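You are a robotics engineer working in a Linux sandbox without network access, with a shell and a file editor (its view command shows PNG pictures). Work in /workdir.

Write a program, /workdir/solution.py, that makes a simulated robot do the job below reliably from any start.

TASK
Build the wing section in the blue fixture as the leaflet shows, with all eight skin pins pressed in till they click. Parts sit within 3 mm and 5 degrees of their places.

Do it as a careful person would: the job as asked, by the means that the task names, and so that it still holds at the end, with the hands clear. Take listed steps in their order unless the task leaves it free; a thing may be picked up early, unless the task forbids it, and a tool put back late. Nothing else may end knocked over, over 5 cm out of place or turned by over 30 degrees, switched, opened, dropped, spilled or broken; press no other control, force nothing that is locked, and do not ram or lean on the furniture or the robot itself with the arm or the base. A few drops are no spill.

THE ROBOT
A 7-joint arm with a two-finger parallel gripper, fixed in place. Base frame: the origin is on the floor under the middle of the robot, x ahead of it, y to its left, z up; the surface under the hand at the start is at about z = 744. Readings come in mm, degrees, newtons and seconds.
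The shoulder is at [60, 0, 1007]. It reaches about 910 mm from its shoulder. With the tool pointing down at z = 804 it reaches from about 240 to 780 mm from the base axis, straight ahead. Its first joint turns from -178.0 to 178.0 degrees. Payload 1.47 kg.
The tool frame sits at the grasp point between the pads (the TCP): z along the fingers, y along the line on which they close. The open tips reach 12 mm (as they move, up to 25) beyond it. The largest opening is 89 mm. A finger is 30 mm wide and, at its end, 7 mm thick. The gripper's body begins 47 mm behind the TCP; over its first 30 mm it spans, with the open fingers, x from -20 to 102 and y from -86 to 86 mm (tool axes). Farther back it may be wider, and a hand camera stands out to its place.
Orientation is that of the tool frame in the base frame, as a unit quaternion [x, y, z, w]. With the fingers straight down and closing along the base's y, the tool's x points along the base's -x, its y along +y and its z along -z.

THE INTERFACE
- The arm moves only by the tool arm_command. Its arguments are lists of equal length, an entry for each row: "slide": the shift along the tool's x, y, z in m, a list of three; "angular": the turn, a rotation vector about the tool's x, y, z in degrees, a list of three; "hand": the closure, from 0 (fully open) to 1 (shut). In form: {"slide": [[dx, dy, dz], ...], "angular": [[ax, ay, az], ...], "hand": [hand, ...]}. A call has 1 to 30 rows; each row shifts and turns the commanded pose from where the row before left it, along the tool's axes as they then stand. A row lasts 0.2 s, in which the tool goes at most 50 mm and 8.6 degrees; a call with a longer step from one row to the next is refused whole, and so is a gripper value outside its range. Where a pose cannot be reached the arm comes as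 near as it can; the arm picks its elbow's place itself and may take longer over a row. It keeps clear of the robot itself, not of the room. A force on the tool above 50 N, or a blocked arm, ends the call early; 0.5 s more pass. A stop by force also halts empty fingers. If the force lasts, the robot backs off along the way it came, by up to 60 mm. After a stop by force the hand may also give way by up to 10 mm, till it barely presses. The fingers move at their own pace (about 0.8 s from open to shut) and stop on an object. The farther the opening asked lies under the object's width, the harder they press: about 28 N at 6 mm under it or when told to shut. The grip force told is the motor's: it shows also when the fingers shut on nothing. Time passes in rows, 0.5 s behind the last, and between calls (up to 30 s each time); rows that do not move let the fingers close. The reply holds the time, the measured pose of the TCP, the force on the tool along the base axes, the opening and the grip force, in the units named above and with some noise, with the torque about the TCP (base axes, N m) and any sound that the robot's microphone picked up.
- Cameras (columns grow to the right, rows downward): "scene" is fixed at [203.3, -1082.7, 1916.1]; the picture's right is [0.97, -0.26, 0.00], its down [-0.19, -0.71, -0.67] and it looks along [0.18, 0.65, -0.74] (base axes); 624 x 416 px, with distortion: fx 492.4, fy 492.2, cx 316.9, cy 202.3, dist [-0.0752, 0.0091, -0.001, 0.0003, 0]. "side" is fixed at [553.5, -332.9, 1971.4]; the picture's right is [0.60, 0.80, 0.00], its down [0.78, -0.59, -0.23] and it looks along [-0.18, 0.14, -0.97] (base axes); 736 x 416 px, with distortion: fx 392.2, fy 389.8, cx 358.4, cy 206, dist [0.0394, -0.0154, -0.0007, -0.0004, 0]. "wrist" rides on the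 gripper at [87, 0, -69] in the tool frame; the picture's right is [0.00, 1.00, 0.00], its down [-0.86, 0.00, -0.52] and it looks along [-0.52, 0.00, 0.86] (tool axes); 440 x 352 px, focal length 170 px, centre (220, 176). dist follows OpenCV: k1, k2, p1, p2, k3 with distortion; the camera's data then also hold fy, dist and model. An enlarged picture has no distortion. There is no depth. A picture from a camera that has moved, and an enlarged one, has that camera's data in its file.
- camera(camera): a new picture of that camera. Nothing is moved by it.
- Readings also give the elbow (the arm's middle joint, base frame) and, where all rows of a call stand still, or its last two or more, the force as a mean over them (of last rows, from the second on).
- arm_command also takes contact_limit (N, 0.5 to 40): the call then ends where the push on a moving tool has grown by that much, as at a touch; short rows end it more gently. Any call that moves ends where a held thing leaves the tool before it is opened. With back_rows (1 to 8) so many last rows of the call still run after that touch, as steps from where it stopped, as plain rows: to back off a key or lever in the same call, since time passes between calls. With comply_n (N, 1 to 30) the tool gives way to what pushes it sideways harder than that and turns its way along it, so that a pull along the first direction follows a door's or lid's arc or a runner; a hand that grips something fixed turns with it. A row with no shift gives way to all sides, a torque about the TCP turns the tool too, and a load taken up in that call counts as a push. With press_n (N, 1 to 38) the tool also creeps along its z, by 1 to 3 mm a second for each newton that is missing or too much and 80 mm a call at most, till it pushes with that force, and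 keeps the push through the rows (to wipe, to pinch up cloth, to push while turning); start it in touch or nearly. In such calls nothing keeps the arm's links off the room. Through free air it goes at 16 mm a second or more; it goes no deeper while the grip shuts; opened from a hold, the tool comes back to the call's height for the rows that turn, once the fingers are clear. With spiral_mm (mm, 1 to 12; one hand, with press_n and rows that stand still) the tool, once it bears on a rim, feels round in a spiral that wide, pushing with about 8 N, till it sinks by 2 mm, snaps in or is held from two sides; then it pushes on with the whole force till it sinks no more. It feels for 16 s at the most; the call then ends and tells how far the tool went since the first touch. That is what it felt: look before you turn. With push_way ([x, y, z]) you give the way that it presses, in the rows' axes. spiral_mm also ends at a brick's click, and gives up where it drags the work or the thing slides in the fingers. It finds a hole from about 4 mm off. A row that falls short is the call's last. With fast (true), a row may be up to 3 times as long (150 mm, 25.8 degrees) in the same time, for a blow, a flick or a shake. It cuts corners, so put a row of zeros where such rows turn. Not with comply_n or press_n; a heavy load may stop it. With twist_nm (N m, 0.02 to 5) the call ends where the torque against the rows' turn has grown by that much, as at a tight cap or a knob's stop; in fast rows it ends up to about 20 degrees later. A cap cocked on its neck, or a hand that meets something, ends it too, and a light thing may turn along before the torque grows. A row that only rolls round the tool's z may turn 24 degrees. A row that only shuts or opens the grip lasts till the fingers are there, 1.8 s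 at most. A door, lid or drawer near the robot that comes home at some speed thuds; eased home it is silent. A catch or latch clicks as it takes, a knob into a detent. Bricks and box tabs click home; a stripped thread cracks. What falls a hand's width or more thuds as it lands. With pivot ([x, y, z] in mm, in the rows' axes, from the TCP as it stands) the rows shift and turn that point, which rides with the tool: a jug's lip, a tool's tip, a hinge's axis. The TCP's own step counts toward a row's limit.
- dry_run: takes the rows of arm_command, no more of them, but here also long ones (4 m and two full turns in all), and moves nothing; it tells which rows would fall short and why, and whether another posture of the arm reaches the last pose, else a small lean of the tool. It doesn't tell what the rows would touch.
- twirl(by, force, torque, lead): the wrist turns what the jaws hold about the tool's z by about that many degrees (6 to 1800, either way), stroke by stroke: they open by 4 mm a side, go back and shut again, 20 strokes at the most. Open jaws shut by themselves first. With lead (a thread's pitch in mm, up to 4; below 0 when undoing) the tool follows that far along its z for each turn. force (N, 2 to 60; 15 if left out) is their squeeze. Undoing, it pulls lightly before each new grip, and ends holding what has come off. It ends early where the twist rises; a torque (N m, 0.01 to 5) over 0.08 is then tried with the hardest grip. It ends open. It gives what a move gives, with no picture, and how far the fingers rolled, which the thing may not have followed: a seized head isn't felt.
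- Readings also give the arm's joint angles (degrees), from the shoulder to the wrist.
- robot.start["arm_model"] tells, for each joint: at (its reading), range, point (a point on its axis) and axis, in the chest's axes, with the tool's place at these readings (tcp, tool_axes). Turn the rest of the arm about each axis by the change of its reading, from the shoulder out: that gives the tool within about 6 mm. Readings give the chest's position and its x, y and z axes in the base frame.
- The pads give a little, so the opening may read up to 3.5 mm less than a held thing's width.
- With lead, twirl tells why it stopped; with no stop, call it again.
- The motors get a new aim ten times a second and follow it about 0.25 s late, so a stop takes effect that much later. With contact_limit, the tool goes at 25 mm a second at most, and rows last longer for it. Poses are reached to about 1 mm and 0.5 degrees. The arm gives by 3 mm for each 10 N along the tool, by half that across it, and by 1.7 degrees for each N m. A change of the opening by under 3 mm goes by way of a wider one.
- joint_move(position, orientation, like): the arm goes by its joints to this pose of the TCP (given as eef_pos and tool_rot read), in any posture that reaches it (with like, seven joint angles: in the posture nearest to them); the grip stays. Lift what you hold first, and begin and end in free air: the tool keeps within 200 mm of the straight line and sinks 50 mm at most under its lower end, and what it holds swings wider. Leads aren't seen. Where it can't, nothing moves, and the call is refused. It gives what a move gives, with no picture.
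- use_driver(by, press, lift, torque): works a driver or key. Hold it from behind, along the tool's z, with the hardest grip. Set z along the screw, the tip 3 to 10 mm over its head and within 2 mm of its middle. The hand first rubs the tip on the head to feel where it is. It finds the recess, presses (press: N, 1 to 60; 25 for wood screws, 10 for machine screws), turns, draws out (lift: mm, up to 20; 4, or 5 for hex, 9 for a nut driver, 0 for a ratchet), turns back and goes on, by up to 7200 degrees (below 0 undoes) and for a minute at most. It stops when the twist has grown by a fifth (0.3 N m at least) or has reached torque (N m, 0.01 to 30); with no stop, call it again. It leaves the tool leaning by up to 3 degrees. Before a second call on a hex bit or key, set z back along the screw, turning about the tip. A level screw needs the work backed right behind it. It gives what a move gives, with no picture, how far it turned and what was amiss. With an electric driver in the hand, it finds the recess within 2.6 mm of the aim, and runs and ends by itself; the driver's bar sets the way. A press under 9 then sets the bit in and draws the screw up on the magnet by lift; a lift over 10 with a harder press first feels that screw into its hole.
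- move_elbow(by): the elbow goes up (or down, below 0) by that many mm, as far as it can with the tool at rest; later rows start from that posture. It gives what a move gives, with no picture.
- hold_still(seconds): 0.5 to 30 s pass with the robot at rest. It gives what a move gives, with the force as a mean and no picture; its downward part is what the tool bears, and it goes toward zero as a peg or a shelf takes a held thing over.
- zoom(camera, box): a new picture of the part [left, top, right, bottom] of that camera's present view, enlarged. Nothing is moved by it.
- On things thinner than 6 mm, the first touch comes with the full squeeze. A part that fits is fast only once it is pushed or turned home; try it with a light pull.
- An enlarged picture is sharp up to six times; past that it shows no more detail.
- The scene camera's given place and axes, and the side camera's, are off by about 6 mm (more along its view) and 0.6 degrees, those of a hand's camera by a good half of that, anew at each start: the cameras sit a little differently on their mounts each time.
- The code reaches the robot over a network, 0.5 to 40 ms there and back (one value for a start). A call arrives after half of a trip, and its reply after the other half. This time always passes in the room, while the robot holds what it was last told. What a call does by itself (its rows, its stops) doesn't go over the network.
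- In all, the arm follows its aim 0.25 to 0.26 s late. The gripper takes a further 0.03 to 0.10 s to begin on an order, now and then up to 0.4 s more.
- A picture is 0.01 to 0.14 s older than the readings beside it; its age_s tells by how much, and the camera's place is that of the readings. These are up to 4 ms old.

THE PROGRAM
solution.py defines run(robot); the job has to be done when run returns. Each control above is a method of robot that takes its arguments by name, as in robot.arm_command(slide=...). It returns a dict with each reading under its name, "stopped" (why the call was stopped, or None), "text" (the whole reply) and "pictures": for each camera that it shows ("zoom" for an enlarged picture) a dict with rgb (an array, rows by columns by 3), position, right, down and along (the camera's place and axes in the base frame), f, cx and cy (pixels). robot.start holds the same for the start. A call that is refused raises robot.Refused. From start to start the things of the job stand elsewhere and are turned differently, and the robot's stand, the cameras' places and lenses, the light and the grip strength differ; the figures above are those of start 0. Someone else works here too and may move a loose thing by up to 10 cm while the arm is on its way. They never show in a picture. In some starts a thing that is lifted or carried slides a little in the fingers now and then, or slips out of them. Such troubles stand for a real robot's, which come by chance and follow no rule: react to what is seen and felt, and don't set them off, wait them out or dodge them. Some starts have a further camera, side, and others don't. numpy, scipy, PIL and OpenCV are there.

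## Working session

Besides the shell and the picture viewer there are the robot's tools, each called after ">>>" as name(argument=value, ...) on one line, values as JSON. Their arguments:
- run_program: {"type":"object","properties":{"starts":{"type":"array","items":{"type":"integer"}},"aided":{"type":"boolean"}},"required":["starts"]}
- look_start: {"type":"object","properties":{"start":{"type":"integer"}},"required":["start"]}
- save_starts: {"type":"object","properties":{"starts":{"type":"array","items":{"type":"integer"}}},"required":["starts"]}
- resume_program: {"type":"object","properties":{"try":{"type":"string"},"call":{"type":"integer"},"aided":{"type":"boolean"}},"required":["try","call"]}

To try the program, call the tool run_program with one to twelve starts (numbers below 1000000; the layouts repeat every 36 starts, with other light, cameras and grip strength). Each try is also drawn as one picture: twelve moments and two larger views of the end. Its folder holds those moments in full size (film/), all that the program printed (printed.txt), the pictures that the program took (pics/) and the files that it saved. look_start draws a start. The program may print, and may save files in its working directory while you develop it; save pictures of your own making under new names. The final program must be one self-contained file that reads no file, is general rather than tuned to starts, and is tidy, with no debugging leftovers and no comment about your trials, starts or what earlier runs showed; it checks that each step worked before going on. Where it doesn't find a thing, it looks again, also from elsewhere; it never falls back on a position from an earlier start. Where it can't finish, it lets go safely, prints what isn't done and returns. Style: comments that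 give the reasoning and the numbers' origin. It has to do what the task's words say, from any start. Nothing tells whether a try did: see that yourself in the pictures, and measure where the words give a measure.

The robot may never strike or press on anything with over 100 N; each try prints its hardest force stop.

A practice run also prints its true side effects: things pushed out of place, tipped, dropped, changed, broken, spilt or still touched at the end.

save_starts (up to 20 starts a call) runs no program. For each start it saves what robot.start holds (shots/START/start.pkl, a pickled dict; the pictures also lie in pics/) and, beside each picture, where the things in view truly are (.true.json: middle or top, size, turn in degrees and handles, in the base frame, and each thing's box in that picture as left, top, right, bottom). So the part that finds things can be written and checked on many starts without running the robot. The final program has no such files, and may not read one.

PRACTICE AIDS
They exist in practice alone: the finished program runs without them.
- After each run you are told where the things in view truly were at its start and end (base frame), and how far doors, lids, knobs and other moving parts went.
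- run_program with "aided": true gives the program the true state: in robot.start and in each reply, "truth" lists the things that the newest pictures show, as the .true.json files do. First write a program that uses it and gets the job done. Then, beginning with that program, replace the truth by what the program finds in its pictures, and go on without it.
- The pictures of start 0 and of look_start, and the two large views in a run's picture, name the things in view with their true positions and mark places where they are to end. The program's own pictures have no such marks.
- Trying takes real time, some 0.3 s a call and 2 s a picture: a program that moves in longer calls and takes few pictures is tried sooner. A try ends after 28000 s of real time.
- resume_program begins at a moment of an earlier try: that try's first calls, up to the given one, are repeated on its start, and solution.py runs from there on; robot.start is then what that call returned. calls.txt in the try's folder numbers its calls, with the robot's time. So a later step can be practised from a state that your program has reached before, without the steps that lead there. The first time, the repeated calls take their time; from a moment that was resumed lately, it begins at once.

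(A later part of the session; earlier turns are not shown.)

```bash
cd /workdir; cat src/50_scene.py
```

```text
# ---------------------------------------------------------------- what is where

BENCH_Z = 744  # the task's figure for the surface; the fixture's fit then measures it
CAMERA_AT = np.array([87.0, 0, -69])  # the hand camera in the tool's frame, from the task
MOUNT_SLACK = (4, 4, 6, 0.6, 0.6, 0.6)  # how far off its stated place it may sit (mm, degrees)
ON_BENCH = (10, 10, 0.3, 0.1, 0.1, 5)  # how a thing that lies flat may differ from where it was last seen


class GiveUp(Exception):
    """The job can't be finished."""


class Part:
    def __init__(self, kind, T):
        self.kind, self.T = kind, T
        self.rest = T  # where it last stood as it should: a safe place to put it back
        self.seat = None  # its seat in the fixture, once it is known to sit there
        self.lost = False  # it isn't at T any more, but likely near there
        self.tried = []  # the sorts of grip that it was taken with, by their costs: another sort is liked better next time
        self.clicked = False  # a pin was heard to snap home

    def middle(self):
        return apply(self.T, self.kind.middle)

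    def askew(self):
        """Whether it lies otherwise than where it last stood properly."""
        d = offset(self.rest, self.T)
        return norm(d[:3]) > 6 or slant(self.T[:3, 2]) > 6


class Scene:
    """The hand camera and the model of the bench that is built from its pictures."""

    def __init__(self, robot, arm):
        self.robot, self.arm = robot, arm
        first = View(robot.start["pictures"]["wrist"])
        self.mount = inv(arm.T) @ first.T  # the camera as stated, in the tool's frame
        self.bias = np.zeros(3)  # between the camera's stated place and the tool's readings, in the base frame
        self.eye = np.eye(4)  # the camera as it really sits, against its stated pose
        self.cast = None
        self.pairs = []
        self.fixture = self.bench = self.extent = self.beyond = self.rack = self.bar = self.stand = None
        self.parts = []
        self.held = None  # the part in the fingers
        self.grip = None  # its pose in the tool's frame

    # ---- pictures

    def picture(self, of=None):
        """A picture from the hand camera, enlarged on the points `of` if there are any."""
        if of is None:
            shot = self.robot.camera(camera="wrist")["pictures"]["wrist"]
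        else:
            wide = self.robot.start["pictures"]["wrist"]
            size = np.array(wide["rgb"].shape[1::-1])
            uv = Camera(self.arm.T @ self.mount @ self.eye, wide["f"], (wide["cx"], wide["cy"]), *size).project(of)
            lo, hi = np.clip(uv.min(0) - 12, 0, size), np.clip(uv.max(0) + 12, 0, size)
            half = size / 2 * np.clip(np.max((hi - lo) / size), 0.25, 1)
            middle = np.clip((lo + hi) / 2, half, size - half)
            shot = self.robot.zoom(camera="wrist", box=np.r_[middle - half, middle + half].round().astype(int).tolist())["pictures"]["zoom"]
        view = View(shot, self.cast)
        view.stated = view.T
        self.pairs.append((self.arm.T, view.stated))
        self.place_view(view)
        devpic(self, view, shot)  #DEV
        return view

    def place_view(self, view):
        view.T = pose(-self.bias) @ view.stated @ self.eye
        view.tool = pose(-self.bias) @ view.stated @ inv(self.mount)
        view.hand = [(hand_shape(round(self.arm.gap)), view.tool)]

    def viewpoint(self, target, distance, yaw, pitch, above=14):
        """A tool pose whose camera sees the target from that far, `above` degrees over the picture's middle.

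        The camera's side of the hand points to the heading yaw, and pitch tips the fingers that way.
        """
        R = (turn("z", yaw) @ turn("y", -pitch) @ turn("x", 180))[:3, :3]
        sight = self.mount[:3, :3] @ (0, -np.sin(np.radians(above)), np.cos(np.radians(above)))
        return pose(target - R @ (CAMERA_AT + distance * sight), R)

    # ---- the model

    def bodies(self, without=()):
        fixed = [(FIXTURE, self.fixture), (DOWELS, self.fixture), (RACK, self.rack), (BAR, self.bar), (STAND, self.stand)]
        loose = [(p.kind.shape, p.T) for p in self.parts if p is not self.held and p not in without and not p.lost]
        return [(shape, T) for shape, T in fixed if T is not None] + loose

    def relief(self, frame, reach, without=()):
        return Relief(self.bodies(without) + [(BENCH, self.bench)], frame, reach)

    def fixture_guesses(self, views, around, reach, count):
        """Poses at which a blue plate of the fixture's size shows in the views."""
        grid = from_above(pose((around[0], around[1], 0)), -reach, reach, -reach, reach, 6)
        z = BENCH_Z + 12
        places = best_places(level_map(views, "blue", grid, z), grid, z, rectangle(120, 149), count)
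        return [T @ shift(-11) if T[:3, 0] @ self.arm.outward(T[:3, 3]) > 0 else T @ turn("z", 180) @ shift(-11) for T in places]

    def confirm_fixture(self, view, near):
        """The fixture's pose if it is in this view. Only the combs and posts tell which way round it is."""
        tries = []
        for guess in self.fixture_guesses([view], near, 400, 1):
            for T in (guess, guess @ shift(22) @ turn("z", 180)):
                T = fit(Shape(PLATE, 5), T, [view], (15, 15, 15, 1, 1, 4), search=(8, 5, 4))[0]
                tries.append(fit(FIXTURE, T, [view], (5, 5, 5, 1, 1, 2), search=(2.5, 2.5))[:2])
        T, score = max(tries, key=lambda t: t[1], default=(None, 0))
        devlog('confirm', [round(t[1], 2) for t in tries])  #DEV
        return pose(T[:3, 3]) @ turn("z", heading(T[:, 0])) if score > 0.65 else None

    def calibrate(self, views):
        """Fit the fixture's pose and the camera's seat on its mount together, and tie the camera to the tool's readings.

        Views from far apart fix the camera's turn; views with the hand turned and tipped fix its shift.
        """
        free = (20, 20, 15, 0, 0, 4)
        T, _, first = fit(Shape(PLATE, 5), self.fixture, views, free, search=(10, 6, 4, 2.5), eye=MOUNT_SLACK)
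        T, score, second = fit(FIXTURE, T, views, free, search=(2.5,) * 4, eye=MOUNT_SLACK)
        self.eye = self.eye @ first @ second
        # stated place = reading + bias + R @ mount; the last three rows lean on the task's figures where the poses say little.
        A = np.vstack([np.c_[tool[:3, :3], np.eye(3)] for tool, _ in self.pairs] + [0.3 * np.eye(3, 6)])
        b = np.concatenate([stated[:3, 3] - tool[:3, 3] for tool, stated in self.pairs] + [0.3 * CAMERA_AT])
        solution = np.linalg.lstsq(A, b, rcond=None)[0]
        turned = Rotation.from_matrix([tool[:3, :3].T @ stated[:3, :3] for tool, stated in self.pairs]).mean()
        self.fixture = pose(self.bias - solution[3:]) @ T
        self.bench = self.fixture @ shift(z=-12)
        self.mount, self.bias = pose(solution[:3], turned.as_matrix()), solution[3:]
        self.cast = np.median([view.wood_cast() for view in views], 0)
        for view in views:
            self.place_view(view)
            view.cast, view.maps = self.cast, {}
        devlog('calib', self.fixture[:3, 3], heading(self.fixture[:, 0]), score, offset(np.eye(4), self.eye), solution)  #DEV
        return score

    def find_bench(self, views):
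        """The bench top's outline: the hull of the wood that joins up with the fixture."""
        grid = from_above(self.bench, -500, 800, -900, 900, 5)
        wood = cv2.morphologyEx((level_map(views, "wood", grid, self.bench[2, 3]) > 0.5).astype(np.uint8), cv2.MORPH_OPEN, np.ones((3, 3)))
        patches = cv2.findContours(cv2.dilate(wood, np.ones((9, 9))), cv2.RETR_EXTERNAL, cv2.CHAIN_APPROX_SIMPLE)[0]
        if not patches:
            raise GiveUp("the bench top can't be made out")
        rim = apply(inv(self.bench), grid.on_level(max(patches, key=cv2.contourArea)[:, 0] + 0.5, self.bench[2, 3]))
        lo, hi = rim.min(0) + 20, rim.max(0) - 20  # less what it was grown by
        self.extent = x0, x1, y0, y1 = lo[0], hi[0], lo[1], hi[1]
        # The grey floor would pass for aluminium, so all that lies beyond the bench's edges is blanked out.
        far = 2000
        self.beyond = Shape([(None, box(*sides, -1, 0)) for sides in ((-far, x0 + 8, -far, far), (x1 - 8, far, -far, far),
                                                                      (-far, far, -far, y0 + 8), (-far, far, y1 - 8, far))])
        devlog('bench', np.array(self.extent))  #DEV

    def search(self, views, shape, colour, outline, height, rests, count, region=None, free=ON_BENCH, without=()):
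        """Find a shape by its colour and outline at some height over the bench.

        rests: its possible poses relative to the outline. Gives (score, pose) pairs, the best first.
        """
        grid = from_above(self.bench, *(region or self.extent), 3)
        z, known, found = self.bench[2, 3] + height, self.bodies(without), []
        field = level_map(views, colour, grid, z, known + [(self.beyond, self.bench)])
        for place in best_places(field, grid, z, outline, count):
            near = sorted(views, key=lambda v: norm(v.T[:3, 3] - place[:3, 3]) / v.f + 9 * ~v.inside(v.project(place[:3, 3]), 20))[:3]
            for rest in rests:
                T, score, _ = fit(shape, place @ shift(z=-height) @ rest, near, free, known, search=(8, 4, 2.5, 2.5))
                found.append((score, T))
        found.sort(key=lambda f: -f[0])
        devlog('search', colour, [(round(s, 2), apply(inv(self.fixture), T[:3, 3]).round()) for s, T in found[:4]])  #DEV
        return found

    def find_stand(self, views):
        """The leaflet's stand, by its white front edge behind the fixture: the one tall thing near the work."""
        rests = [turn("z", a) @ shift(-15) for a in (0, 180)]
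        found = self.search(views, STAND, "white", rectangle(15, 210), 4, rests, 3, (140,) + self.extent[1:])
        self.stand = next((T for score, T in found if T[:3, 0] @ self.bench[:3, 0] > 0 and score > 0.5), None)

    def find_holders(self, views):
        """The rack with its ribs and the bar with its pins, each fitted as one body."""
        if self.rack is None:  # seen from one side the green is smeared, so the neighbouring slots are tried too
            loaded = Shape(sum((placed(RIB_BODY, T) for T in SLOTS), RACK_BODY), 6)
            rests = [turn("z", a) @ shift(-12.5, y) for a in (0, 180) for y in (-30, 0, 30)]
            for score, T in self.search(views, loaded, "green", rectangle(112, 75), 35, rests, 1)[:1]:
                if score > 0.62:
                    self.rack = T
                    self.parts += [Part(RIB, T @ slot) for slot in SLOTS]
        if self.bar is None:
            loaded = Shape(sum((placed(PIN_BODY, T) for T in SOCKETS), BAR_BODY))
            for score, T in self.search(views, loaded, "white", rectangle(146, 14), 20, [np.eye(4)], 4)[:1]:
                if score > 0.62:
                    self.bar = T
                    self.parts += [Part(PIN, T @ socket) for socket in SOCKETS]

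    def find_loose(self, views):
        """The skin, the stringers and the spars where they lie on the bench; each hides from the next search."""
        for kind, outline, height, rest in ((SKIN, np.array(SKIN_OUTLINE, float), 3, 0), (STRINGER, rectangle(122, 6), 8, 6),
                                            (SPAR, rectangle(122, 7), 36, 0)):
            missing = len(kind.seats) - sum(p.kind is kind for p in self.parts)
            if not missing:
                continue
            for score, T in self.search(views, kind.shape, kind.colour, outline, height, [shift(z=rest)], missing + 2):
                twin = any(p.kind is kind and abs(offset(p.T, T)[1]) < 12 and norm(offset(p.T, T)[:3]) < 200 for p in self.parts)
                if missing and score > 0.55 and not twin:
                    self.parts.append(Part(kind, T))
                    missing -= 1

    def missing(self):
        return [kind.name for kind in STEPS if sum(p.kind is kind for p in self.parts) < len(kind.seats)]

    # ---- single parts

    def measure(self, part, T, frame, views, free, spread=None):
        """Fit a part to the views, starting at T. Gives its pose and the score.

        free is what it may be off by in the axes of `frame`. If the fit is doubtful, it is searched for within `spread`.
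        """
        local, others = inv(frame) @ T, self.bodies([part])
        shape = part.kind.shape.placed(local)
        found, score, _ = fit(shape, frame, views, free, others, (8, 4, 2.5, 2.5, 2.5))
        if spread is not None and score < 0.97:
            start = scan(shape, part.kind.colour, [frame], spread, views, others)[0]
            other, other_score, _ = fit(shape, start, views, free, others, (4, 2.5, 2.5, 2.5))
            if other_score > score + 0.03:
                devlog('   scanned', offset(found, other), score, other_score)  #DEV
                found, score = other, other_score
        return found @ local, score

    def portrait(self, kind, T, margin=12):
        """A picture enlarged on a part at the pose T."""
        lo, hi = kind.shape.corners.min(0) - margin, kind.shape.corners.max(0) + margin
        return self.picture(apply(T, [(x, y, z) for x in (lo[0], hi[0]) for y in (lo[1], hi[1]) for z in (lo[2], hi[2])]))

    def locate(self, part, views, region, cell):
        """Find a part in any pose within a region of the bench. Gives its pose and the score.

        The long axis of a blob of its colour gives all but the roll about that axis, which is tried in steps.
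        """
        kind, others = part.kind, self.bodies([part]) + [(self.beyond, self.bench)]
        shape = kind.shape.placed(pose(-kind.middle))
        heights = self.bench[2, 3] + np.arange(cell / 2, 125, cell)
        to_axis = inv(frame_along((0, 0, 0), np.eye(3)[kind.axis]))
        rolls = range(0, 360 // len(kind.rolls), 30)
        best = part.T, 0.0
        for blob in unexplained(views, kind.colour, others, from_above(self.bench, *region, cell), heights):
            axis = np.linalg.eigh(np.cov(blob.T))[1][:, 2] if len(blob) > 3 else np.array([1.0, 0, 0])
            guesses = [frame_along(blob.mean(0), s * axis) @ turn("z", roll) @ to_axis for s in (1, -1) for roll in rolls]
            spread = (6, 6, 12, 40, 40, 0) if kind is PIN else (40, 10, 10, 20, 6, 6)
            for start in scan(shape, kind.colour, guesses, spread, views, others, keep=3):
                T, score, _ = fit(shape, start, views, (8, 5, 5, 10, 10, 0 if kind is PIN else 5), others, (6, 4, 2.5, 2.5))
                T = T @ pose(-kind.middle)
                devlog('   blob', len(blob), apply(inv(self.fixture), T[:3, 3]).round(), T[:3, 2], score)  #DEV
                if score > best[1] and apply(T, kind.shape.points)[:, 2].min() > self.bench[2, 3] - 5:
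                    best = T, score
            if best[1] > 0.85:
                break
        return self.settled(kind, best[0]), best[1]

    def laid_flat(self, kind, T):
        """The nearest pose in which the part lies flat on the bench."""
        up = np.eye(3)[np.argmax(abs(T[2, :3]))]
        axis = np.cross(up * np.sign(T[2, :3] @ up), T[2, :3])
        flat = T @ pose(kind.middle) @ nudge(np.r_[0, 0, 0, unit(axis) * np.degrees(np.arcsin(norm(axis)))]) @ pose(-kind.middle)
        return shift(z=self.bench[2, 3] - apply(flat, kind.shape.points)[:, 2].min()) @ flat

    def settled(self, kind, T):
        """The same pose named so that the part's top points up most, and made exact if it lies flat on the bench."""
        same = [T @ turn("xyz"[kind.axis], roll) for roll in kind.rolls]
        T = max(same, key=lambda S: S[2, 2] - (kind is PIN) * S[2, 0])
        flat = self.laid_flat(kind, T)
        return flat if norm(apply(flat, kind.shape.points) - apply(T, kind.shape.points), axis=1).max() < 3.5 else T

    def on_bench(self, points, margin):
        x, y, _ = apply(inv(self.bench), points).T
        x0, x1, y0, y1 = self.extent
        return min(x.min() - x0, x1 - x.max(), y.min() - y0, y1 - y.max()) > margin

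    def on_fixture(self, part):
        return np.all(abs(apply(inv(self.fixture), part.middle())[:2] - (11, 0)) < (121, 150))

    def strays(self):
        return [p for p in self.parts if p.seat is None and p.askew()]

    @staticmethod
    def covered(points, parts):
        """Whether one of these parts lies over any of the points."""
        return bool(parts) and Relief([(p.kind.shape, p.T) for p in parts], pose(points.mean(0)), 150).room(points, 0) < 0
```

```bash
cd /workdir; sed -n 1,300p src/60_job.py
```

```text
# ---------------------------------------------------------------- the job

LOOK_HEIGHT = 110  # from this far over its grip the camera sees a whole part
CARRY = 85  # a carried part's underside goes this high over the fixture's plate: 20 over the dowels
TOUCH = 8  # N; ends a descent, well under the 16 N at which a part slides in the fingers
HOME = 4.5  # the guides stop a misplaced part 7 mm or more above its seat; its height in the hand is good to 3
MOST_TRIES, MOST_SETBACKS = 70, 12  # the 18 parts take 18 tries if all goes well
MOST_GRASPS = 7  # a part that has been taken so often is moved about no more
# Where to try next when a part lands on its guides; their chamfers catch about 2 mm.
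FEEL = [(0, 0), (0, 0), (1.5, 0), (-1.5, 0), (0, 1.5), (0, -1.5)]


class Grasp:
    """A plan for one part: the grip, the opening, the way up from there, and the pose to bring it to."""

    def __init__(self, part, grip, opening, up, cost):
        self.part, self.grip, self.opening, self.up, self.cost = part, grip, opening, up, cost
        self.goal = self.purpose = None  # "seat", "stand" (a slot to take it from afresh) or "aside" (on the bench)

    def above(self, distance):
        return pose(distance * self.up) @ self.part.T @ self.grip.start


class Job:
    def __init__(self, robot):
        self.robot = robot
        self.arm = Arm(robot)
        self.scene = Scene(robot, self.arm)
        self.width = 0  # of the held part between the pads
        self.setbacks = 0

    # ---- getting about

    def travel(self, goal):
        """Go by the joints to a pose in free air, by way of a point further in or higher up if something is in the way."""
        arm, scene = self.arm, self.scene
        q_goal = arm.posture(goal)
        if q_goal is None:
            raise Setback("a pose is out of reach")
        route = [(goal, q_goal)]
        if scene.bench is not None:
            relief, points = scene.relief(scene.bench, 700), hand_points(np.eye(4), arm.gap)[::3]
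            if scene.held:
                points = np.vstack([points, apply(scene.grip, scene.held.kind.shape.points[::2])])

            def room(legs):
                stops = [arm.joints] + [q for _, q in legs]
                return min(relief.room(apply(arm.forward(a + s * (b - a))[0], points), 12)
                           for a, b in zip(stops, stops[1:]) for s in np.linspace(0, 1, 14)[1:-1])

            middle, best = arm.forward((arm.joints + q_goal) / 2)[0], room(route)
            for inward, up in ((0, 50), (80, 20), (80, 90), (160, 40), (160, 140), (100, 220), (220, 240)):
                if best > 8:
                    break
                via = pose(-inward * arm.outward(middle[:3, 3]) + (0, 0, up)) @ middle
                if arm.reaches(via):
                    detour = [(via, arm.posture(via)), (goal, q_goal)]
                    if room(detour) > best:
                        route, best = detour, room(detour)
            if len(route) > 1 or best < 8: devlog('route', len(route), best)  #DEV
        devdrop(self, 'travel', route)  #DEV
        for T, q in route:
            arm.swing(T, q)
            if arm.stopped:
                raise Setback("stopped on the way: " + arm.stopped)

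    def look(self, target, distance, yaw, pitch):
        """Take the camera to a viewpoint, or to the nearest one that the arm reaches with room to spare."""
        arm, scene = self.arm, self.scene
        T = scene.viewpoint(target, distance, yaw, pitch)
        relief = scene.stand is not None and scene.relief(scene.bench, 700)
        for inward, up in sorted(((i, u) for i in range(-180, 400, 30) for u in (0, 50, 100, 160)), key=norm):
            at = pose(-inward * arm.outward(T[:3, 3]) + (0, 0, up)) @ T
            if arm.reaches(at) and (not relief or relief.room(hand_points(at, arm.gap), 20) > 25):
                return self.travel(at)
        raise Setback("no viewpoint is within reach")

    # ---- finding things

    def find_fixture(self):
        """The start's pictures give places to look at; failing those, the camera sweeps the space in front of the robot."""
        scene, arm = self.scene, self.arm
        views = [View(picture) for picture in self.robot.start["pictures"].values()]
        places = [T[:3, 3] for T in scene.fixture_guesses(views, (400, 0), 650, 2)]
        places = [p for p in places if 250 < norm(p[:2]) < 850]
        places += [apply(turn("z", a), (480, 0, BENCH_Z)) for a in (0, 45, -45, 90, -90)]
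        arm.fingers(0)  # shut fingers hide least
        for place in places:
            self.look(place, 420, heading(arm.outward(place)), 12)
            view = scene.picture()
            scene.fixture = scene.confirm_fixture(view, place)
            if scene.fixture is not None:
                return view
        raise GiveUp("the blue fixture is nowhere to be seen")

    def survey(self):
        """Look the bench over from above the stand's top, then the fixture from close by, and list the parts."""
        scene = self.scene
        views = [self.find_fixture()]
        F, yaw = scene.fixture, heading(scene.fixture[:, 0])
        for y in (420, 200, -200, -420):
            self.look(apply(F, (110, y, -12)), 440, yaw, 16)
            views += [scene.picture(), scene.picture(apply(F, [(-180, y, 0), (220, y, 0)]))]
        scene.calibrate(views)
        scene.find_bench(views)
        scene.find_stand(views)
        for turned, pitch in ((0, 15), (90, -13), (-90, -13), (0, -13)):
            self.look(apply(scene.fixture, (10, 0, 0)), 290, yaw + turned, pitch)
            views.append(scene.picture(apply(scene.fixture, FIXTURE.corners)))
        if scene.calibrate(views) < 0.7:
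            raise GiveUp("the fixture doesn't match its pictures well enough to work on")
        scene.find_holders(views)
        scene.find_loose(views)
        for x, y in ((0, -400), (0, 420), (280, -400), (280, 420), (-60, -200), (-60, 200)):
            if scene.missing():
                self.look(apply(F, (x, y, -12)), 400, yaw, 5 + x / 12)
                views += [scene.picture(), scene.picture(apply(F, [(x - 180, y, 0), (x + 180, y, 0)]))]
                scene.find_bench(views)
                scene.find_holders(views)
                scene.find_loose(views)
        if scene.missing():
            raise GiveUp("not found: " + ", ".join(scene.missing()))

    def views_of(self, target, distance, radius):
        """Pictures of a spot from four sides, each some 30 degrees off the vertical where the arm allows."""
        yaw, views = heading(self.arm.outward(target)), []
        around = target + radius * np.array([(1, 0, 0), (-1, 0, 0), (0, 1, 0), (0, -1, 0)])
        for turned, pitch in ((70, -12), (0, -10), (0, 30), (-70, -12)):
            self.look(target, distance, yaw + turned, pitch)
            views.append(self.scene.picture(around))
        return views

    def hunt(self, part):
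        """Search for a lost part: where it was last known, then all over the bench; and measure it from close by."""
        scene, kind = self.scene, part.kind
        self.arm.fingers(0)
        radius = 50 if kind is PIN else 150
        x, y, _ = apply(inv(scene.bench), part.middle())
        views = self.views_of(apply(scene.bench, (x, y, 20)), 330, radius + 100)
        T, score = scene.locate(part, views, (x - 240, x + 240, y - 240, y + 240), 3)
        for everywhere in (False, True):
            if everywhere:
                views = []
                for x, y in [(x, y) for y in (-450, -150, 150, 450) for x in ((-40, 200) if y % 600 == 150 else (200, -40))]:
                    self.look(apply(scene.bench, (x, y, 0)), 400, heading(scene.bench[:, 0]), 5 + x / 12)
                    views.append(scene.picture())
                T, score = scene.locate(part, views, scene.extent, 4)
            if score > 0.3:
                x, y, z = apply(inv(scene.bench), apply(T, kind.middle))
                close = self.views_of(apply(scene.bench, (x, y, z)), 170 + radius / 2, radius)
                T, score = scene.locate(part, close, (x - radius, x + radius, y - radius, y + radius), 2 if kind is PIN else 3)
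                devlog('hunt', kind.name, apply(inv(scene.fixture), T[:3, 3]), T[:3, 2], score); devtruth(self, part, T)  #DEV
                if score > 0.6:
                    part.T, part.lost = T, False
                    if slant(T[:3, 2]) < 0.1 and kind not in (RIB, PIN):
                        part.rest = T
                    return
        raise GiveUp(f"a {kind.name} has gone astray and can't be found")

    # ---- taking a part

    def awkwardness(self, T):
        """A cost for a hand that is tilted, or turned away from the pose with its camera outward."""
        turned = heading(T[..., 0]) - heading(self.arm.outward(T[..., :3, 3]))
        return slant(-T[..., 2]) / 8 + abs((turned + 180) % 360 - 180) / 200

    def grasps(self, parts, grips):
        """All ways to take one of these parts for which the hand has room and reach, the best first."""
        arm, scene, options, reliefs, ready = self.arm, self.scene, [], {}, []
        for part in parts:
            if part.askew() or not scene.covered(apply(part.T, part.kind.ridge), scene.strays()):
                starts = part.T @ np.array([grip.start for grip in grips])
                options += [(cost + grip.cost + 3 * part.tried.count(grip.cost), part, grip)
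                            for cost, grip, lean in zip(self.awkwardness(starts), grips, slant(-starts[..., 2])) if lean < 63]
        for cost, part, grip in sorted(options, key=lambda option: option[0]):
            while ready and ready[0].cost <= cost:
                yield ready.pop(0)
            T = part.T @ grip.start
            if not arm.stretches_to(T):
                continue
            # The hand comes the steepest way that keeps the part between the open fingers.
            up = unit(np.round(25 * ((0, 0, 1) - T[2, 1] * T[:3, 1])) / 25)
            key = part, *up
            if key not in reliefs:
                reliefs[key] = scene.relief(frame_along(part.middle(), up), 300)
            # (opening to spare, room beside the fingers, cost): a finger's place is good to 1.5 mm.
            for spare, margin, penalty in ((14, 5, 0), (10, 3, 0.5), (7, 2, 1.5), (5, 1, 3.5)):
                opening = min(grip.span + spare, FULL_GAP)
                if reliefs[key].room(hand_points(T, opening), margin) > 0.5:
                    if arm.reaches(T) and arm.reaches(pose(LOOK_HEIGHT * up) @ T):
                        ready = sorted(ready + [Grasp(part, grip, opening, up, cost + penalty)], key=lambda grasp: grasp.cost)
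                    break
        yield from ready

    def targets(self, part, seat):
        """Where a part may be set in upright, as (pose, relief round it, cost, purpose).

        Its seat, unless a stray part lies there; and for a fallen rib the rack's free slots, to be taken afresh from.
        """
        scene, kind = self.scene, part.kind
        places = [(seat, 0, "seat", scene.strays())]
        if kind is RIB and part.askew():
            places += [(scene.rack @ slot @ way, 3, "stand", scene.parts) for slot in SLOTS for way in (np.eye(4), shift(20) @ turn("z", 180))]
        return [(T, scene.relief(level(T), 260, [part]), cost, purpose) for T, cost, purpose, others in places
                if not scene.covered(apply(T, kind.ridge - (0, 0, kind.top)), [p for p in others if p is not part])]

    def plan(self, targets):
        """The best way to take a part so that the hand also has room at one of that part's targets."""
        arm, best, best_cost = self.arm, None, np.inf
        parts = [part for part in targets if targets[part]]
        for grasp in self.grasps(parts, parts[0].kind.grips) if parts else []:
            if grasp.cost >= best_cost:
                break
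            kind = grasp.part.kind
            for (target, relief, extra, purpose), same in product(targets[grasp.part], kind.turns):
                there = target @ same @ grasp.grip.T
                short = self.shortfall(relief, there, grasp.grip.width)
                cost = grasp.cost + extra + (short > 0) + self.awkwardness(there) / 2
                if short <= kind.early and cost < best_cost and arm.reaches(there) and arm.reaches(shift(z=70) @ there):
                    best, best_cost, grasp.goal, grasp.purpose = grasp, cost, target @ same, purpose
        return best

    def places_for(self, grasp):
        """Where a part might be moved to, near places sooner than far ones, each with the poses that it passes on the bench."""
        scene, part, kind = self.scene, grasp.part, grasp.part.kind
        if grasp.grip.drag:
            for distance in (30, 60, 100, 150):
                for way in circle(0, 0, 1, 12):
                    yield [shift(*(s * way)) @ part.T for s in range(5, distance + 1, 5)]
            return
        flat = scene.laid_flat(kind, part.T)
        flat = turn("z", -heading(flat[:, kind.axis])) @ shift(*-apply(flat, kind.middle)[:2], -scene.bench[2, 3]) @ flat
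        if kind in (RIB, SPAR) and abs(flat[2, 1]) > 0.9:  # on its side: across the rack's teeth, a finger gets under its edge
            for y, yaw in product((-60, 60, -45, 45, -25, 25, 0), (0, 180)):
                yield [scene.rack @ shift(10, y, 21.5) @ turn("z", yaw) @ flat]
        x0, x1, y0, y1 = scene.extent
        spots = np.random.default_rng(0).uniform((x0, y0, 0, 0), (x1, y1, 360, 500), (20000, 4))  # x, y, heading, luck
        distance = norm(spots[:, :2] - apply(inv(scene.bench), part.middle())[:2], axis=1)
        for x, y, yaw, _ in spots[np.argsort(distance + spots[:, 3])]:
            yield [scene.bench @ shift(x, y) @ turn("z", yaw) @ flat]

    def plan_aside(self, part, targets):
        """For a part that can't be taken as it lies: a way to move it to where it can be, or at least off the fixture."""
        arm, scene, kind, now, fallback = self.arm, self.scene, part.kind, part.T, None
        relief = scene.relief(scene.bench, 700, [part])
        for grasp in list(islice(self.grasps([part], kind.handles + (kind.grips if part.askew() else [])), 3)):
            body = np.vstack([kind.shape.points, hand_points(grasp.grip.T, grasp.opening)])
            trials = 0
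            for path in self.places_for(grasp):
                goal, T = path[-1], path[-1] @ grasp.grip.T
                points = apply(goal, kind.shape.points[::3])
                if (relief.room(points, 3 if grasp.grip.drag else 8) < -1 or not scene.on_bench(points, 25)
                        or any(relief.room(apply(S, body), 0) < -1 for S in path)
                        or not (arm.reaches(T) and arm.reaches(shift(z=100) @ T))):
                    continue
                part.T, trials = goal, trials + 1
                works, part.T = self.plan({part: targets}), now
                grasp = copy(grasp)
                grasp.goal, grasp.purpose = goal, "aside"
                if works:
                    return grasp
                fallback = fallback or grasp
                if trials == 60:
                    break
        return fallback if scene.on_fixture(part) else None

    def choose(self, kind, seat):
        """The next grasp. A stray part goes first where that can be done: more parts round it would only box it in."""
        loose = [p for p in self.scene.parts if p.kind is kind and p.seat is None]
        for askew in (True, False):
            targets = {part: self.targets(part, seat) for part in loose if part.askew() == askew}
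            asides = (self.plan_aside(part, targets[part]) for part in targets if len(part.tried) < MOST_GRASPS)
            grasp = self.plan(targets) or next(filter(None, asides), None)
            if grasp:
                return grasp
        raise GiveUp(f"there is no way to take the next {kind.name}")

    @staticmethod
    def shortfall(relief, T, width):
        """How far above the pose T the hand has to stop, to have room for letting go."""
        return max(0, 1.5 - relief.room(hand_points(T, width + 7), 2))

    def approach(self, kind, seat):
        """Choose a grasp, hover over the part and measure it there; it may have been moved since it was last seen."""
        scene = self.scene
        for _ in range(3):
            grasp = self.choose(kind, seat)
            part = grasp.part
            devgrasp(self, grasp)  #DEV
            self.travel(grasp.above(LOOK_HEIGHT))
            self.arm.fingers(grasp.opening)
            if part.askew():  # it was just measured from four sides
                free, spread = (1, 1, 0.3, 0.3, 0.3, 0.5), None
            else:
                free = {PIN: (3, 3, 0.3, 1, 1, 0), RIB: (10, 3, 0.3, 1.5, 0.1, 1)}.get(kind, ON_BENCH)
                spread = None if kind in (PIN, RIB) else (60, 10, 0, 0, 0, 3)
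            T, score = scene.measure(part, part.T, level(part.T), [scene.portrait(kind, part.T)], free, spread)
            moved = norm(offset(part.T, T)[:3])
            devlog('hover', kind.name, offset(part.T, T), score); devtruth(self, part, T)  #DEV
            if score < (0.5 if part.askew() else 0.72):
```

```bash
cd /workdir; sed -n 301,600p src/60_job.py
```

```text
                part.lost = True
                raise Setback(f"a {kind.name} is not where it was")
            part.rest, part.T = part.rest if part.askew() else T, T
            if moved < 3:
                return grasp
        raise Setback(f"the {kind.name}'s place is uncertain")

    def take(self, grasp):
        """Come down, grip, and see that the part is between the fingers as planned."""
        arm, scene, part, grip = self.arm, self.scene, grasp.part, grasp.grip
        try:
            part.lost = True  # till it is known to be in the hand
            part.tried.append(grip.cost)
            arm.move(grasp.above(60))
            if not arm.move(grasp.above(0), step=10, contact_limit=TOUCH) and norm(offset(grasp.above(0), arm.T)[:3]) > 2.5:
                raise Setback(f"the fingers met something on the way down to a {part.kind.name}")
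            if grip.sink and not arm.stopped:
                arm.move(grasp.above(-grip.sink), step=1, contact_limit=3)
            # The pads square the part up and centre it; only its shift and tilt between them stay as they were.
            slip = offset(grasp.above(0), arm.T) * (1, 0, 1, 0, 1, 0)
            if grip.span > grip.width:  # slowly, so that the part has time to turn
                arm.fingers(grip.width + 3, rows=round((grip.span - grip.width) / 4))
            arm.fingers(0)
            devlog('grasped', arm.gap, arm.force, slip)  #DEV
            if abs(arm.gap - grip.width) > 3.5:
                raise Setback(f"the fingers shut to {arm.gap} mm, not on the {part.kind.name}")
            scene.held, scene.grip, self.width = part, inv(grip.T @ nudge(slip)), grip.width
            if self.measure_hold() > (10 if grip.span == grip.width else 25):
                raise Setback(f"the {part.kind.name} does not lie between the fingers as planned")
        except Setback:
            scene.held = None
            arm.fingers(grasp.opening)
            arm.move(pose(70 * grasp.up) @ arm.aim)
            raise
        part.T, part.lost = arm.T @ scene.grip, False

    def lift(self, grasp):
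        arm = self.arm
        arm.move(pose(15 * grasp.up) @ arm.aim, step=8)
        self.check_hold()
        arm.rise(self.climb(arm.aim))
        devdrop(self, 'lift')  #DEV
        self.check_hold()

    def move_aside(self, grasp):
        """Drag or carry the held part to its goal on the bench."""
        arm, scene, part = self.arm, self.scene, grasp.part
        if grasp.grip.drag:
            arm.move(pose(grasp.goal[:3, 3] - part.T[:3, 3] + (0, 0, 1)) @ arm.aim, step=5, contact_limit=15)
        else:
            self.lift(grasp)
            self.carry_over(grasp.goal)
            arm.move(shift(z=12) @ grasp.goal @ inv(scene.grip), step=12)
            arm.rise(-25, step=3, contact_limit=4)
        self.let_go()
        part.lost = True

    def climb(self, T):
        """How far the tool must rise from T for the held part to clear the work. Pins stand 40 mm over the skin."""
        scene = self.scene
        lowest = min(apply(T @ scene.grip, scene.held.kind.shape.points)[:, 2].min(), hand_points(T, self.width)[:, 2].min())
        return max(15, scene.fixture[2, 3] + CARRY + 20 * (scene.held.kind is PIN) - lowest)

    def check_hold(self):
        if self.arm.gap < self.width - 3.5:
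            raise Setback(f"the {self.scene.held.kind.name} slipped out of the fingers")

    def measure_hold(self):
        """See how the part sits in the fingers, and tell by how many mm that has changed.

        The pads fix three of its six freedoms: it can slide along the tool's x and z and turn about y.
        """
        scene, part = self.scene, self.scene.held
        self.check_hold()
        view = scene.portrait(part.kind, self.arm.T @ scene.grip, margin=5)
        pads, before = view.tool @ shift(z=18), view.tool @ scene.grip
        free = (3, 0.3, 2, 0.15, 2, 2 if part.kind is SKIN else 0.15)
        spread = (6, 0, 8, 0, 30, 0) if part.kind is PIN else (50, 0, 8, 0, 15, 10 * (part.kind is SKIN))
        T, score = scene.measure(part, before, pads, [view], free, spread)
        devlog('hold', offset(pads, T @ inv(before) @ pads), score); devtruth(self, part, T)  #DEV
        scene.grip = inv(view.tool) @ T
        return norm(apply(T, part.kind.middle) - apply(before, part.kind.middle))

    # ---- setting it in

    def carry_over(self, target):
        home = target @ inv(self.scene.grip)
        self.travel(shift(z=self.climb(home)) @ home)
        self.measure_hold()

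    def lower(self, target):
        """Bring the held part down into its guides, feeling about where it lands on them. Tells whether it got in."""
        arm, scene, kind = self.arm, self.scene, self.scene.held.kind
        relief = scene.relief(level(target), 260)
        self.carry_over(target)
        arm.snapped = False
        for dx, dy in FEEL:
            home = target @ shift(dx, dy) @ inv(scene.grip)
            short = self.shortfall(relief, home, self.width)
            arm.move(shift(z=kind.lead + 7) @ home, step=12)
            self.check_hold()
            arm.move(shift(z=short or -4) @ home, step=4, contact_limit=TOUCH)
            self.check_hold()
            if kind is PIN and not short and offset(target, arm.T @ scene.grip)[2] < 7:
                for _ in range(2):  # its last 3 mm take about 10 N, and the snap itself may end a push
                    arm.move(shift(z=-8) @ home, step=2, contact_limit=14)
                    devlog('push', offset(target, arm.T @ scene.grip), arm.force, bool(arm.stopped))  #DEV
                    if arm.force[2] > 8:
                        break
            if arm.snapped and kind is PIN:
                return True
            self.measure_hold()
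            d = offset(target, arm.T @ scene.grip)
            devlog('in', (dx, dy), d, 'short', short, arm.force, bool(arm.stopped))  #DEV
            if d[2] < min(short, kind.early) + HOME and slant((arm.T @ scene.grip)[:3, 2]) < (10 if kind is PIN else 3):
                return True
            arm.move(shift(z=kind.lead + 7) @ home, step=6)
            self.measure_hold()
        return False

    def let_go(self):
        arm, scene = self.arm, self.scene
        scene.held.T = arm.T @ scene.grip
        arm.fingers(self.width + 7)
        scene.held = None
        arm.rise(20, step=8)
        arm.rise(max(15, scene.fixture[2, 3] + 130 - hand_points(arm.aim, arm.gap)[:, 2].min()))

    def press(self, part, point, force):
        """Push down on a point of a part with the shut finger tips."""
        arm = self.arm
        arm.fingers(0)
        poses = [level(part.T) @ turn("z", a) @ fingers_down() for a in (0, 180)]
        T = pose(point - part.T[:3, 3]) @ min(poses, key=self.awkwardness)
        self.travel(shift(z=45) @ T)
        arm.move(shift(z=8) @ T, step=12)
        arm.move(shift(z=-22) @ T, step=3, contact_limit=force)
        devlog('press', offset(T, arm.T), arm.force, bool(arm.stopped))  #DEV
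        arm.move(shift(z=70) @ T, step=15)

    def inspect(self, part, seat):
        """Look at a part in its seat from aside, where its height shows. Gives its offset, or None if it isn't there."""
        arm, scene, kind = self.arm, self.scene, part.kind
        arm.fingers(0)
        if kind is PIN:
            self.look(apply(seat, kind.middle), 170, heading(arm.outward(seat[:3, 3])), -15)
        else:
            poses = [seat @ turn("z", a) @ shift(0, y, 130) @ fingers_down() for a in (0, 180) for y in (-100, 100)]
            relief = scene.relief(scene.bench, 400)
            poses = [T for T in poses if arm.reaches(T) and relief.room(hand_points(T, 0), 20) > 25]
            self.travel(min(poses, key=lambda T: abs(arm.posture(T) - arm.joints).max()))
        free = (0.7, 0.7, 4, 2, 2, 0) if kind is PIN else (2, 0.5, 5, 1, 3, 0.3)
        part.T, score = scene.measure(part, seat, seat, [scene.portrait(kind, seat)], free, (4, 1, 20, 0, 8, 0))
        d = offset(seat, part.T)
        devlog('seated', kind.name, d, score); devtruth(self, part)  #DEV
        return d if score > 0.65 and norm(d[:2]) < 3 else None

    def push_home(self, part, seat):
        """See that a part that is in its guides is right down, and push it where it is not."""
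        kind = part.kind
        for pushes in range(4):
            d = self.inspect(part, seat)
            if d is None:
                break
            # A pitch of 1 degree lifts the end of a long part by 2 mm.
            part.clicked |= self.arm.snapped
            if (d[2] < 1 and (part.clicked or pushes > 1)) if kind is PIN else d[2] + 2 * abs(d[4]) < 2.5:
                part.T = part.seat = part.rest = seat
                self.arm.snapped = False
                return
            along = 0 if kind is PIN else np.clip(-20 * d[4], -45, 45)
            self.press(part, apply(part.T, (along, 35 * (kind is SKIN), kind.top)), 20 + 5 * pushes if kind is PIN else 15)
        part.lost = True
        raise Setback(f"the {kind.name} does not sit in its place")

    def tidy_up(self):
        """After a setback: put a part that is still held back where it was taken, or else note where it fell."""
        arm, part = self.arm, self.scene.held
        if part is None:
            return
        try:
            self.check_hold()
            arm.rise(self.climb(arm.aim))
            self.lower(part.T)
        except Setback as why:
            print(f"Putting it down here: {why}")
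        if arm.gap > self.width - 3.5:
            arm.rise(-200, step=10, contact_limit=4)  # never let go in the air
        self.let_go()
        part.lost = True

    def fit_in(self, kind, seat):
        """Do the next thing that it takes to fill this seat."""
        scene = self.scene
        for part in scene.parts:
            if part.lost:
                self.hunt(part)
        loose = [(p, seat @ same) for p in scene.parts if p.kind is kind and p.seat is None for same in kind.turns]
        part, there = min(loose, key=lambda pair: norm(offset(pair[1], pair[0].T)))
        d = offset(there, part.T)
        if norm(d[:2]) > 3 or slant(part.T[:3, 2]) > 8 or d[2] > kind.lead - 2:  # none stands in the seat's guides yet
            grasp = self.approach(kind, seat)
            self.take(grasp)
            if grasp.purpose == "aside":
                return self.move_aside(grasp)
            part, there = grasp.part, grasp.goal
            self.lift(grasp)
            if not self.lower(there):
                if kind is SPAR and len(self.open_seats(SPAR)) == 2:  # till a spar holds them, the ribs can lean
                    self.doubt(RIB)
                raise Setback(f"the {kind.name} won't go into its place")
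            self.let_go()
            if grasp.purpose == "stand":
                part.T = part.rest = there
                return
        self.push_home(part, there)

    def doubt(self, kind):
        """Have the seated parts of this kind inspected again."""
        for part in self.scene.parts:
            if part.kind is kind:
                part.seat = None

    def open_seats(self, kind):
        filled = [part.seat[:3, 3] for part in self.scene.parts if part.kind is kind and part.seat is not None]
        seats = [self.scene.fixture @ seat for seat in kind.seats]
        return [seat for seat in seats if not any(norm(seat[:3, 3] - p) < 5 for p in filled)]

    def build(self):
        """Fill the seats in the leaflet's order. After a setback the layer is checked again before it is covered."""
        self.survey()
        shaken = set()
        for _ in range(MOST_TRIES):
            kind = next((kind for kind in STEPS if self.open_seats(kind) or kind in shaken), None)
            if kind is None:
                return
            if devstop(self, kind): return  #DEV
            if not self.open_seats(kind):
                shaken.remove(kind)
                self.doubt(kind)
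            try:
                self.fit_in(kind, self.open_seats(kind)[0])
            except Setback as why:
                print(f"Trying again: {why}")
                devlog('SETBACK', why)  #DEV
                self.setbacks += 1
                self.tidy_up()
                if self.setbacks > MOST_SETBACKS:
                    raise GiveUp("too much has gone wrong") from why
                shaken.add(kind)
        raise GiveUp("the work makes no headway")

    def leave(self):
        """Put down what is still held, and take the hand up and away from the work."""
        self.tidy_up()
        self.arm.rise(80, contact_limit=15)

    def undone(self):
        seated = [part.kind for part in self.scene.parts if part.seat is not None]
        return [f"{len(kind.seats) - seated.count(kind)} x {kind.name}" for kind in STEPS if seated.count(kind) < len(kind.seats)]


def run(robot):
    job = Job(robot)
    try:
        job.build()
    except (GiveUp, Setback, robot.Refused) as why:
        print(f"Stopping: {why}")
    finally:
        job.leave()
    print("Not in place: " + ", ".join(job.undone()) if job.undone() else "The wing section is built and all eight pins are home.")
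```

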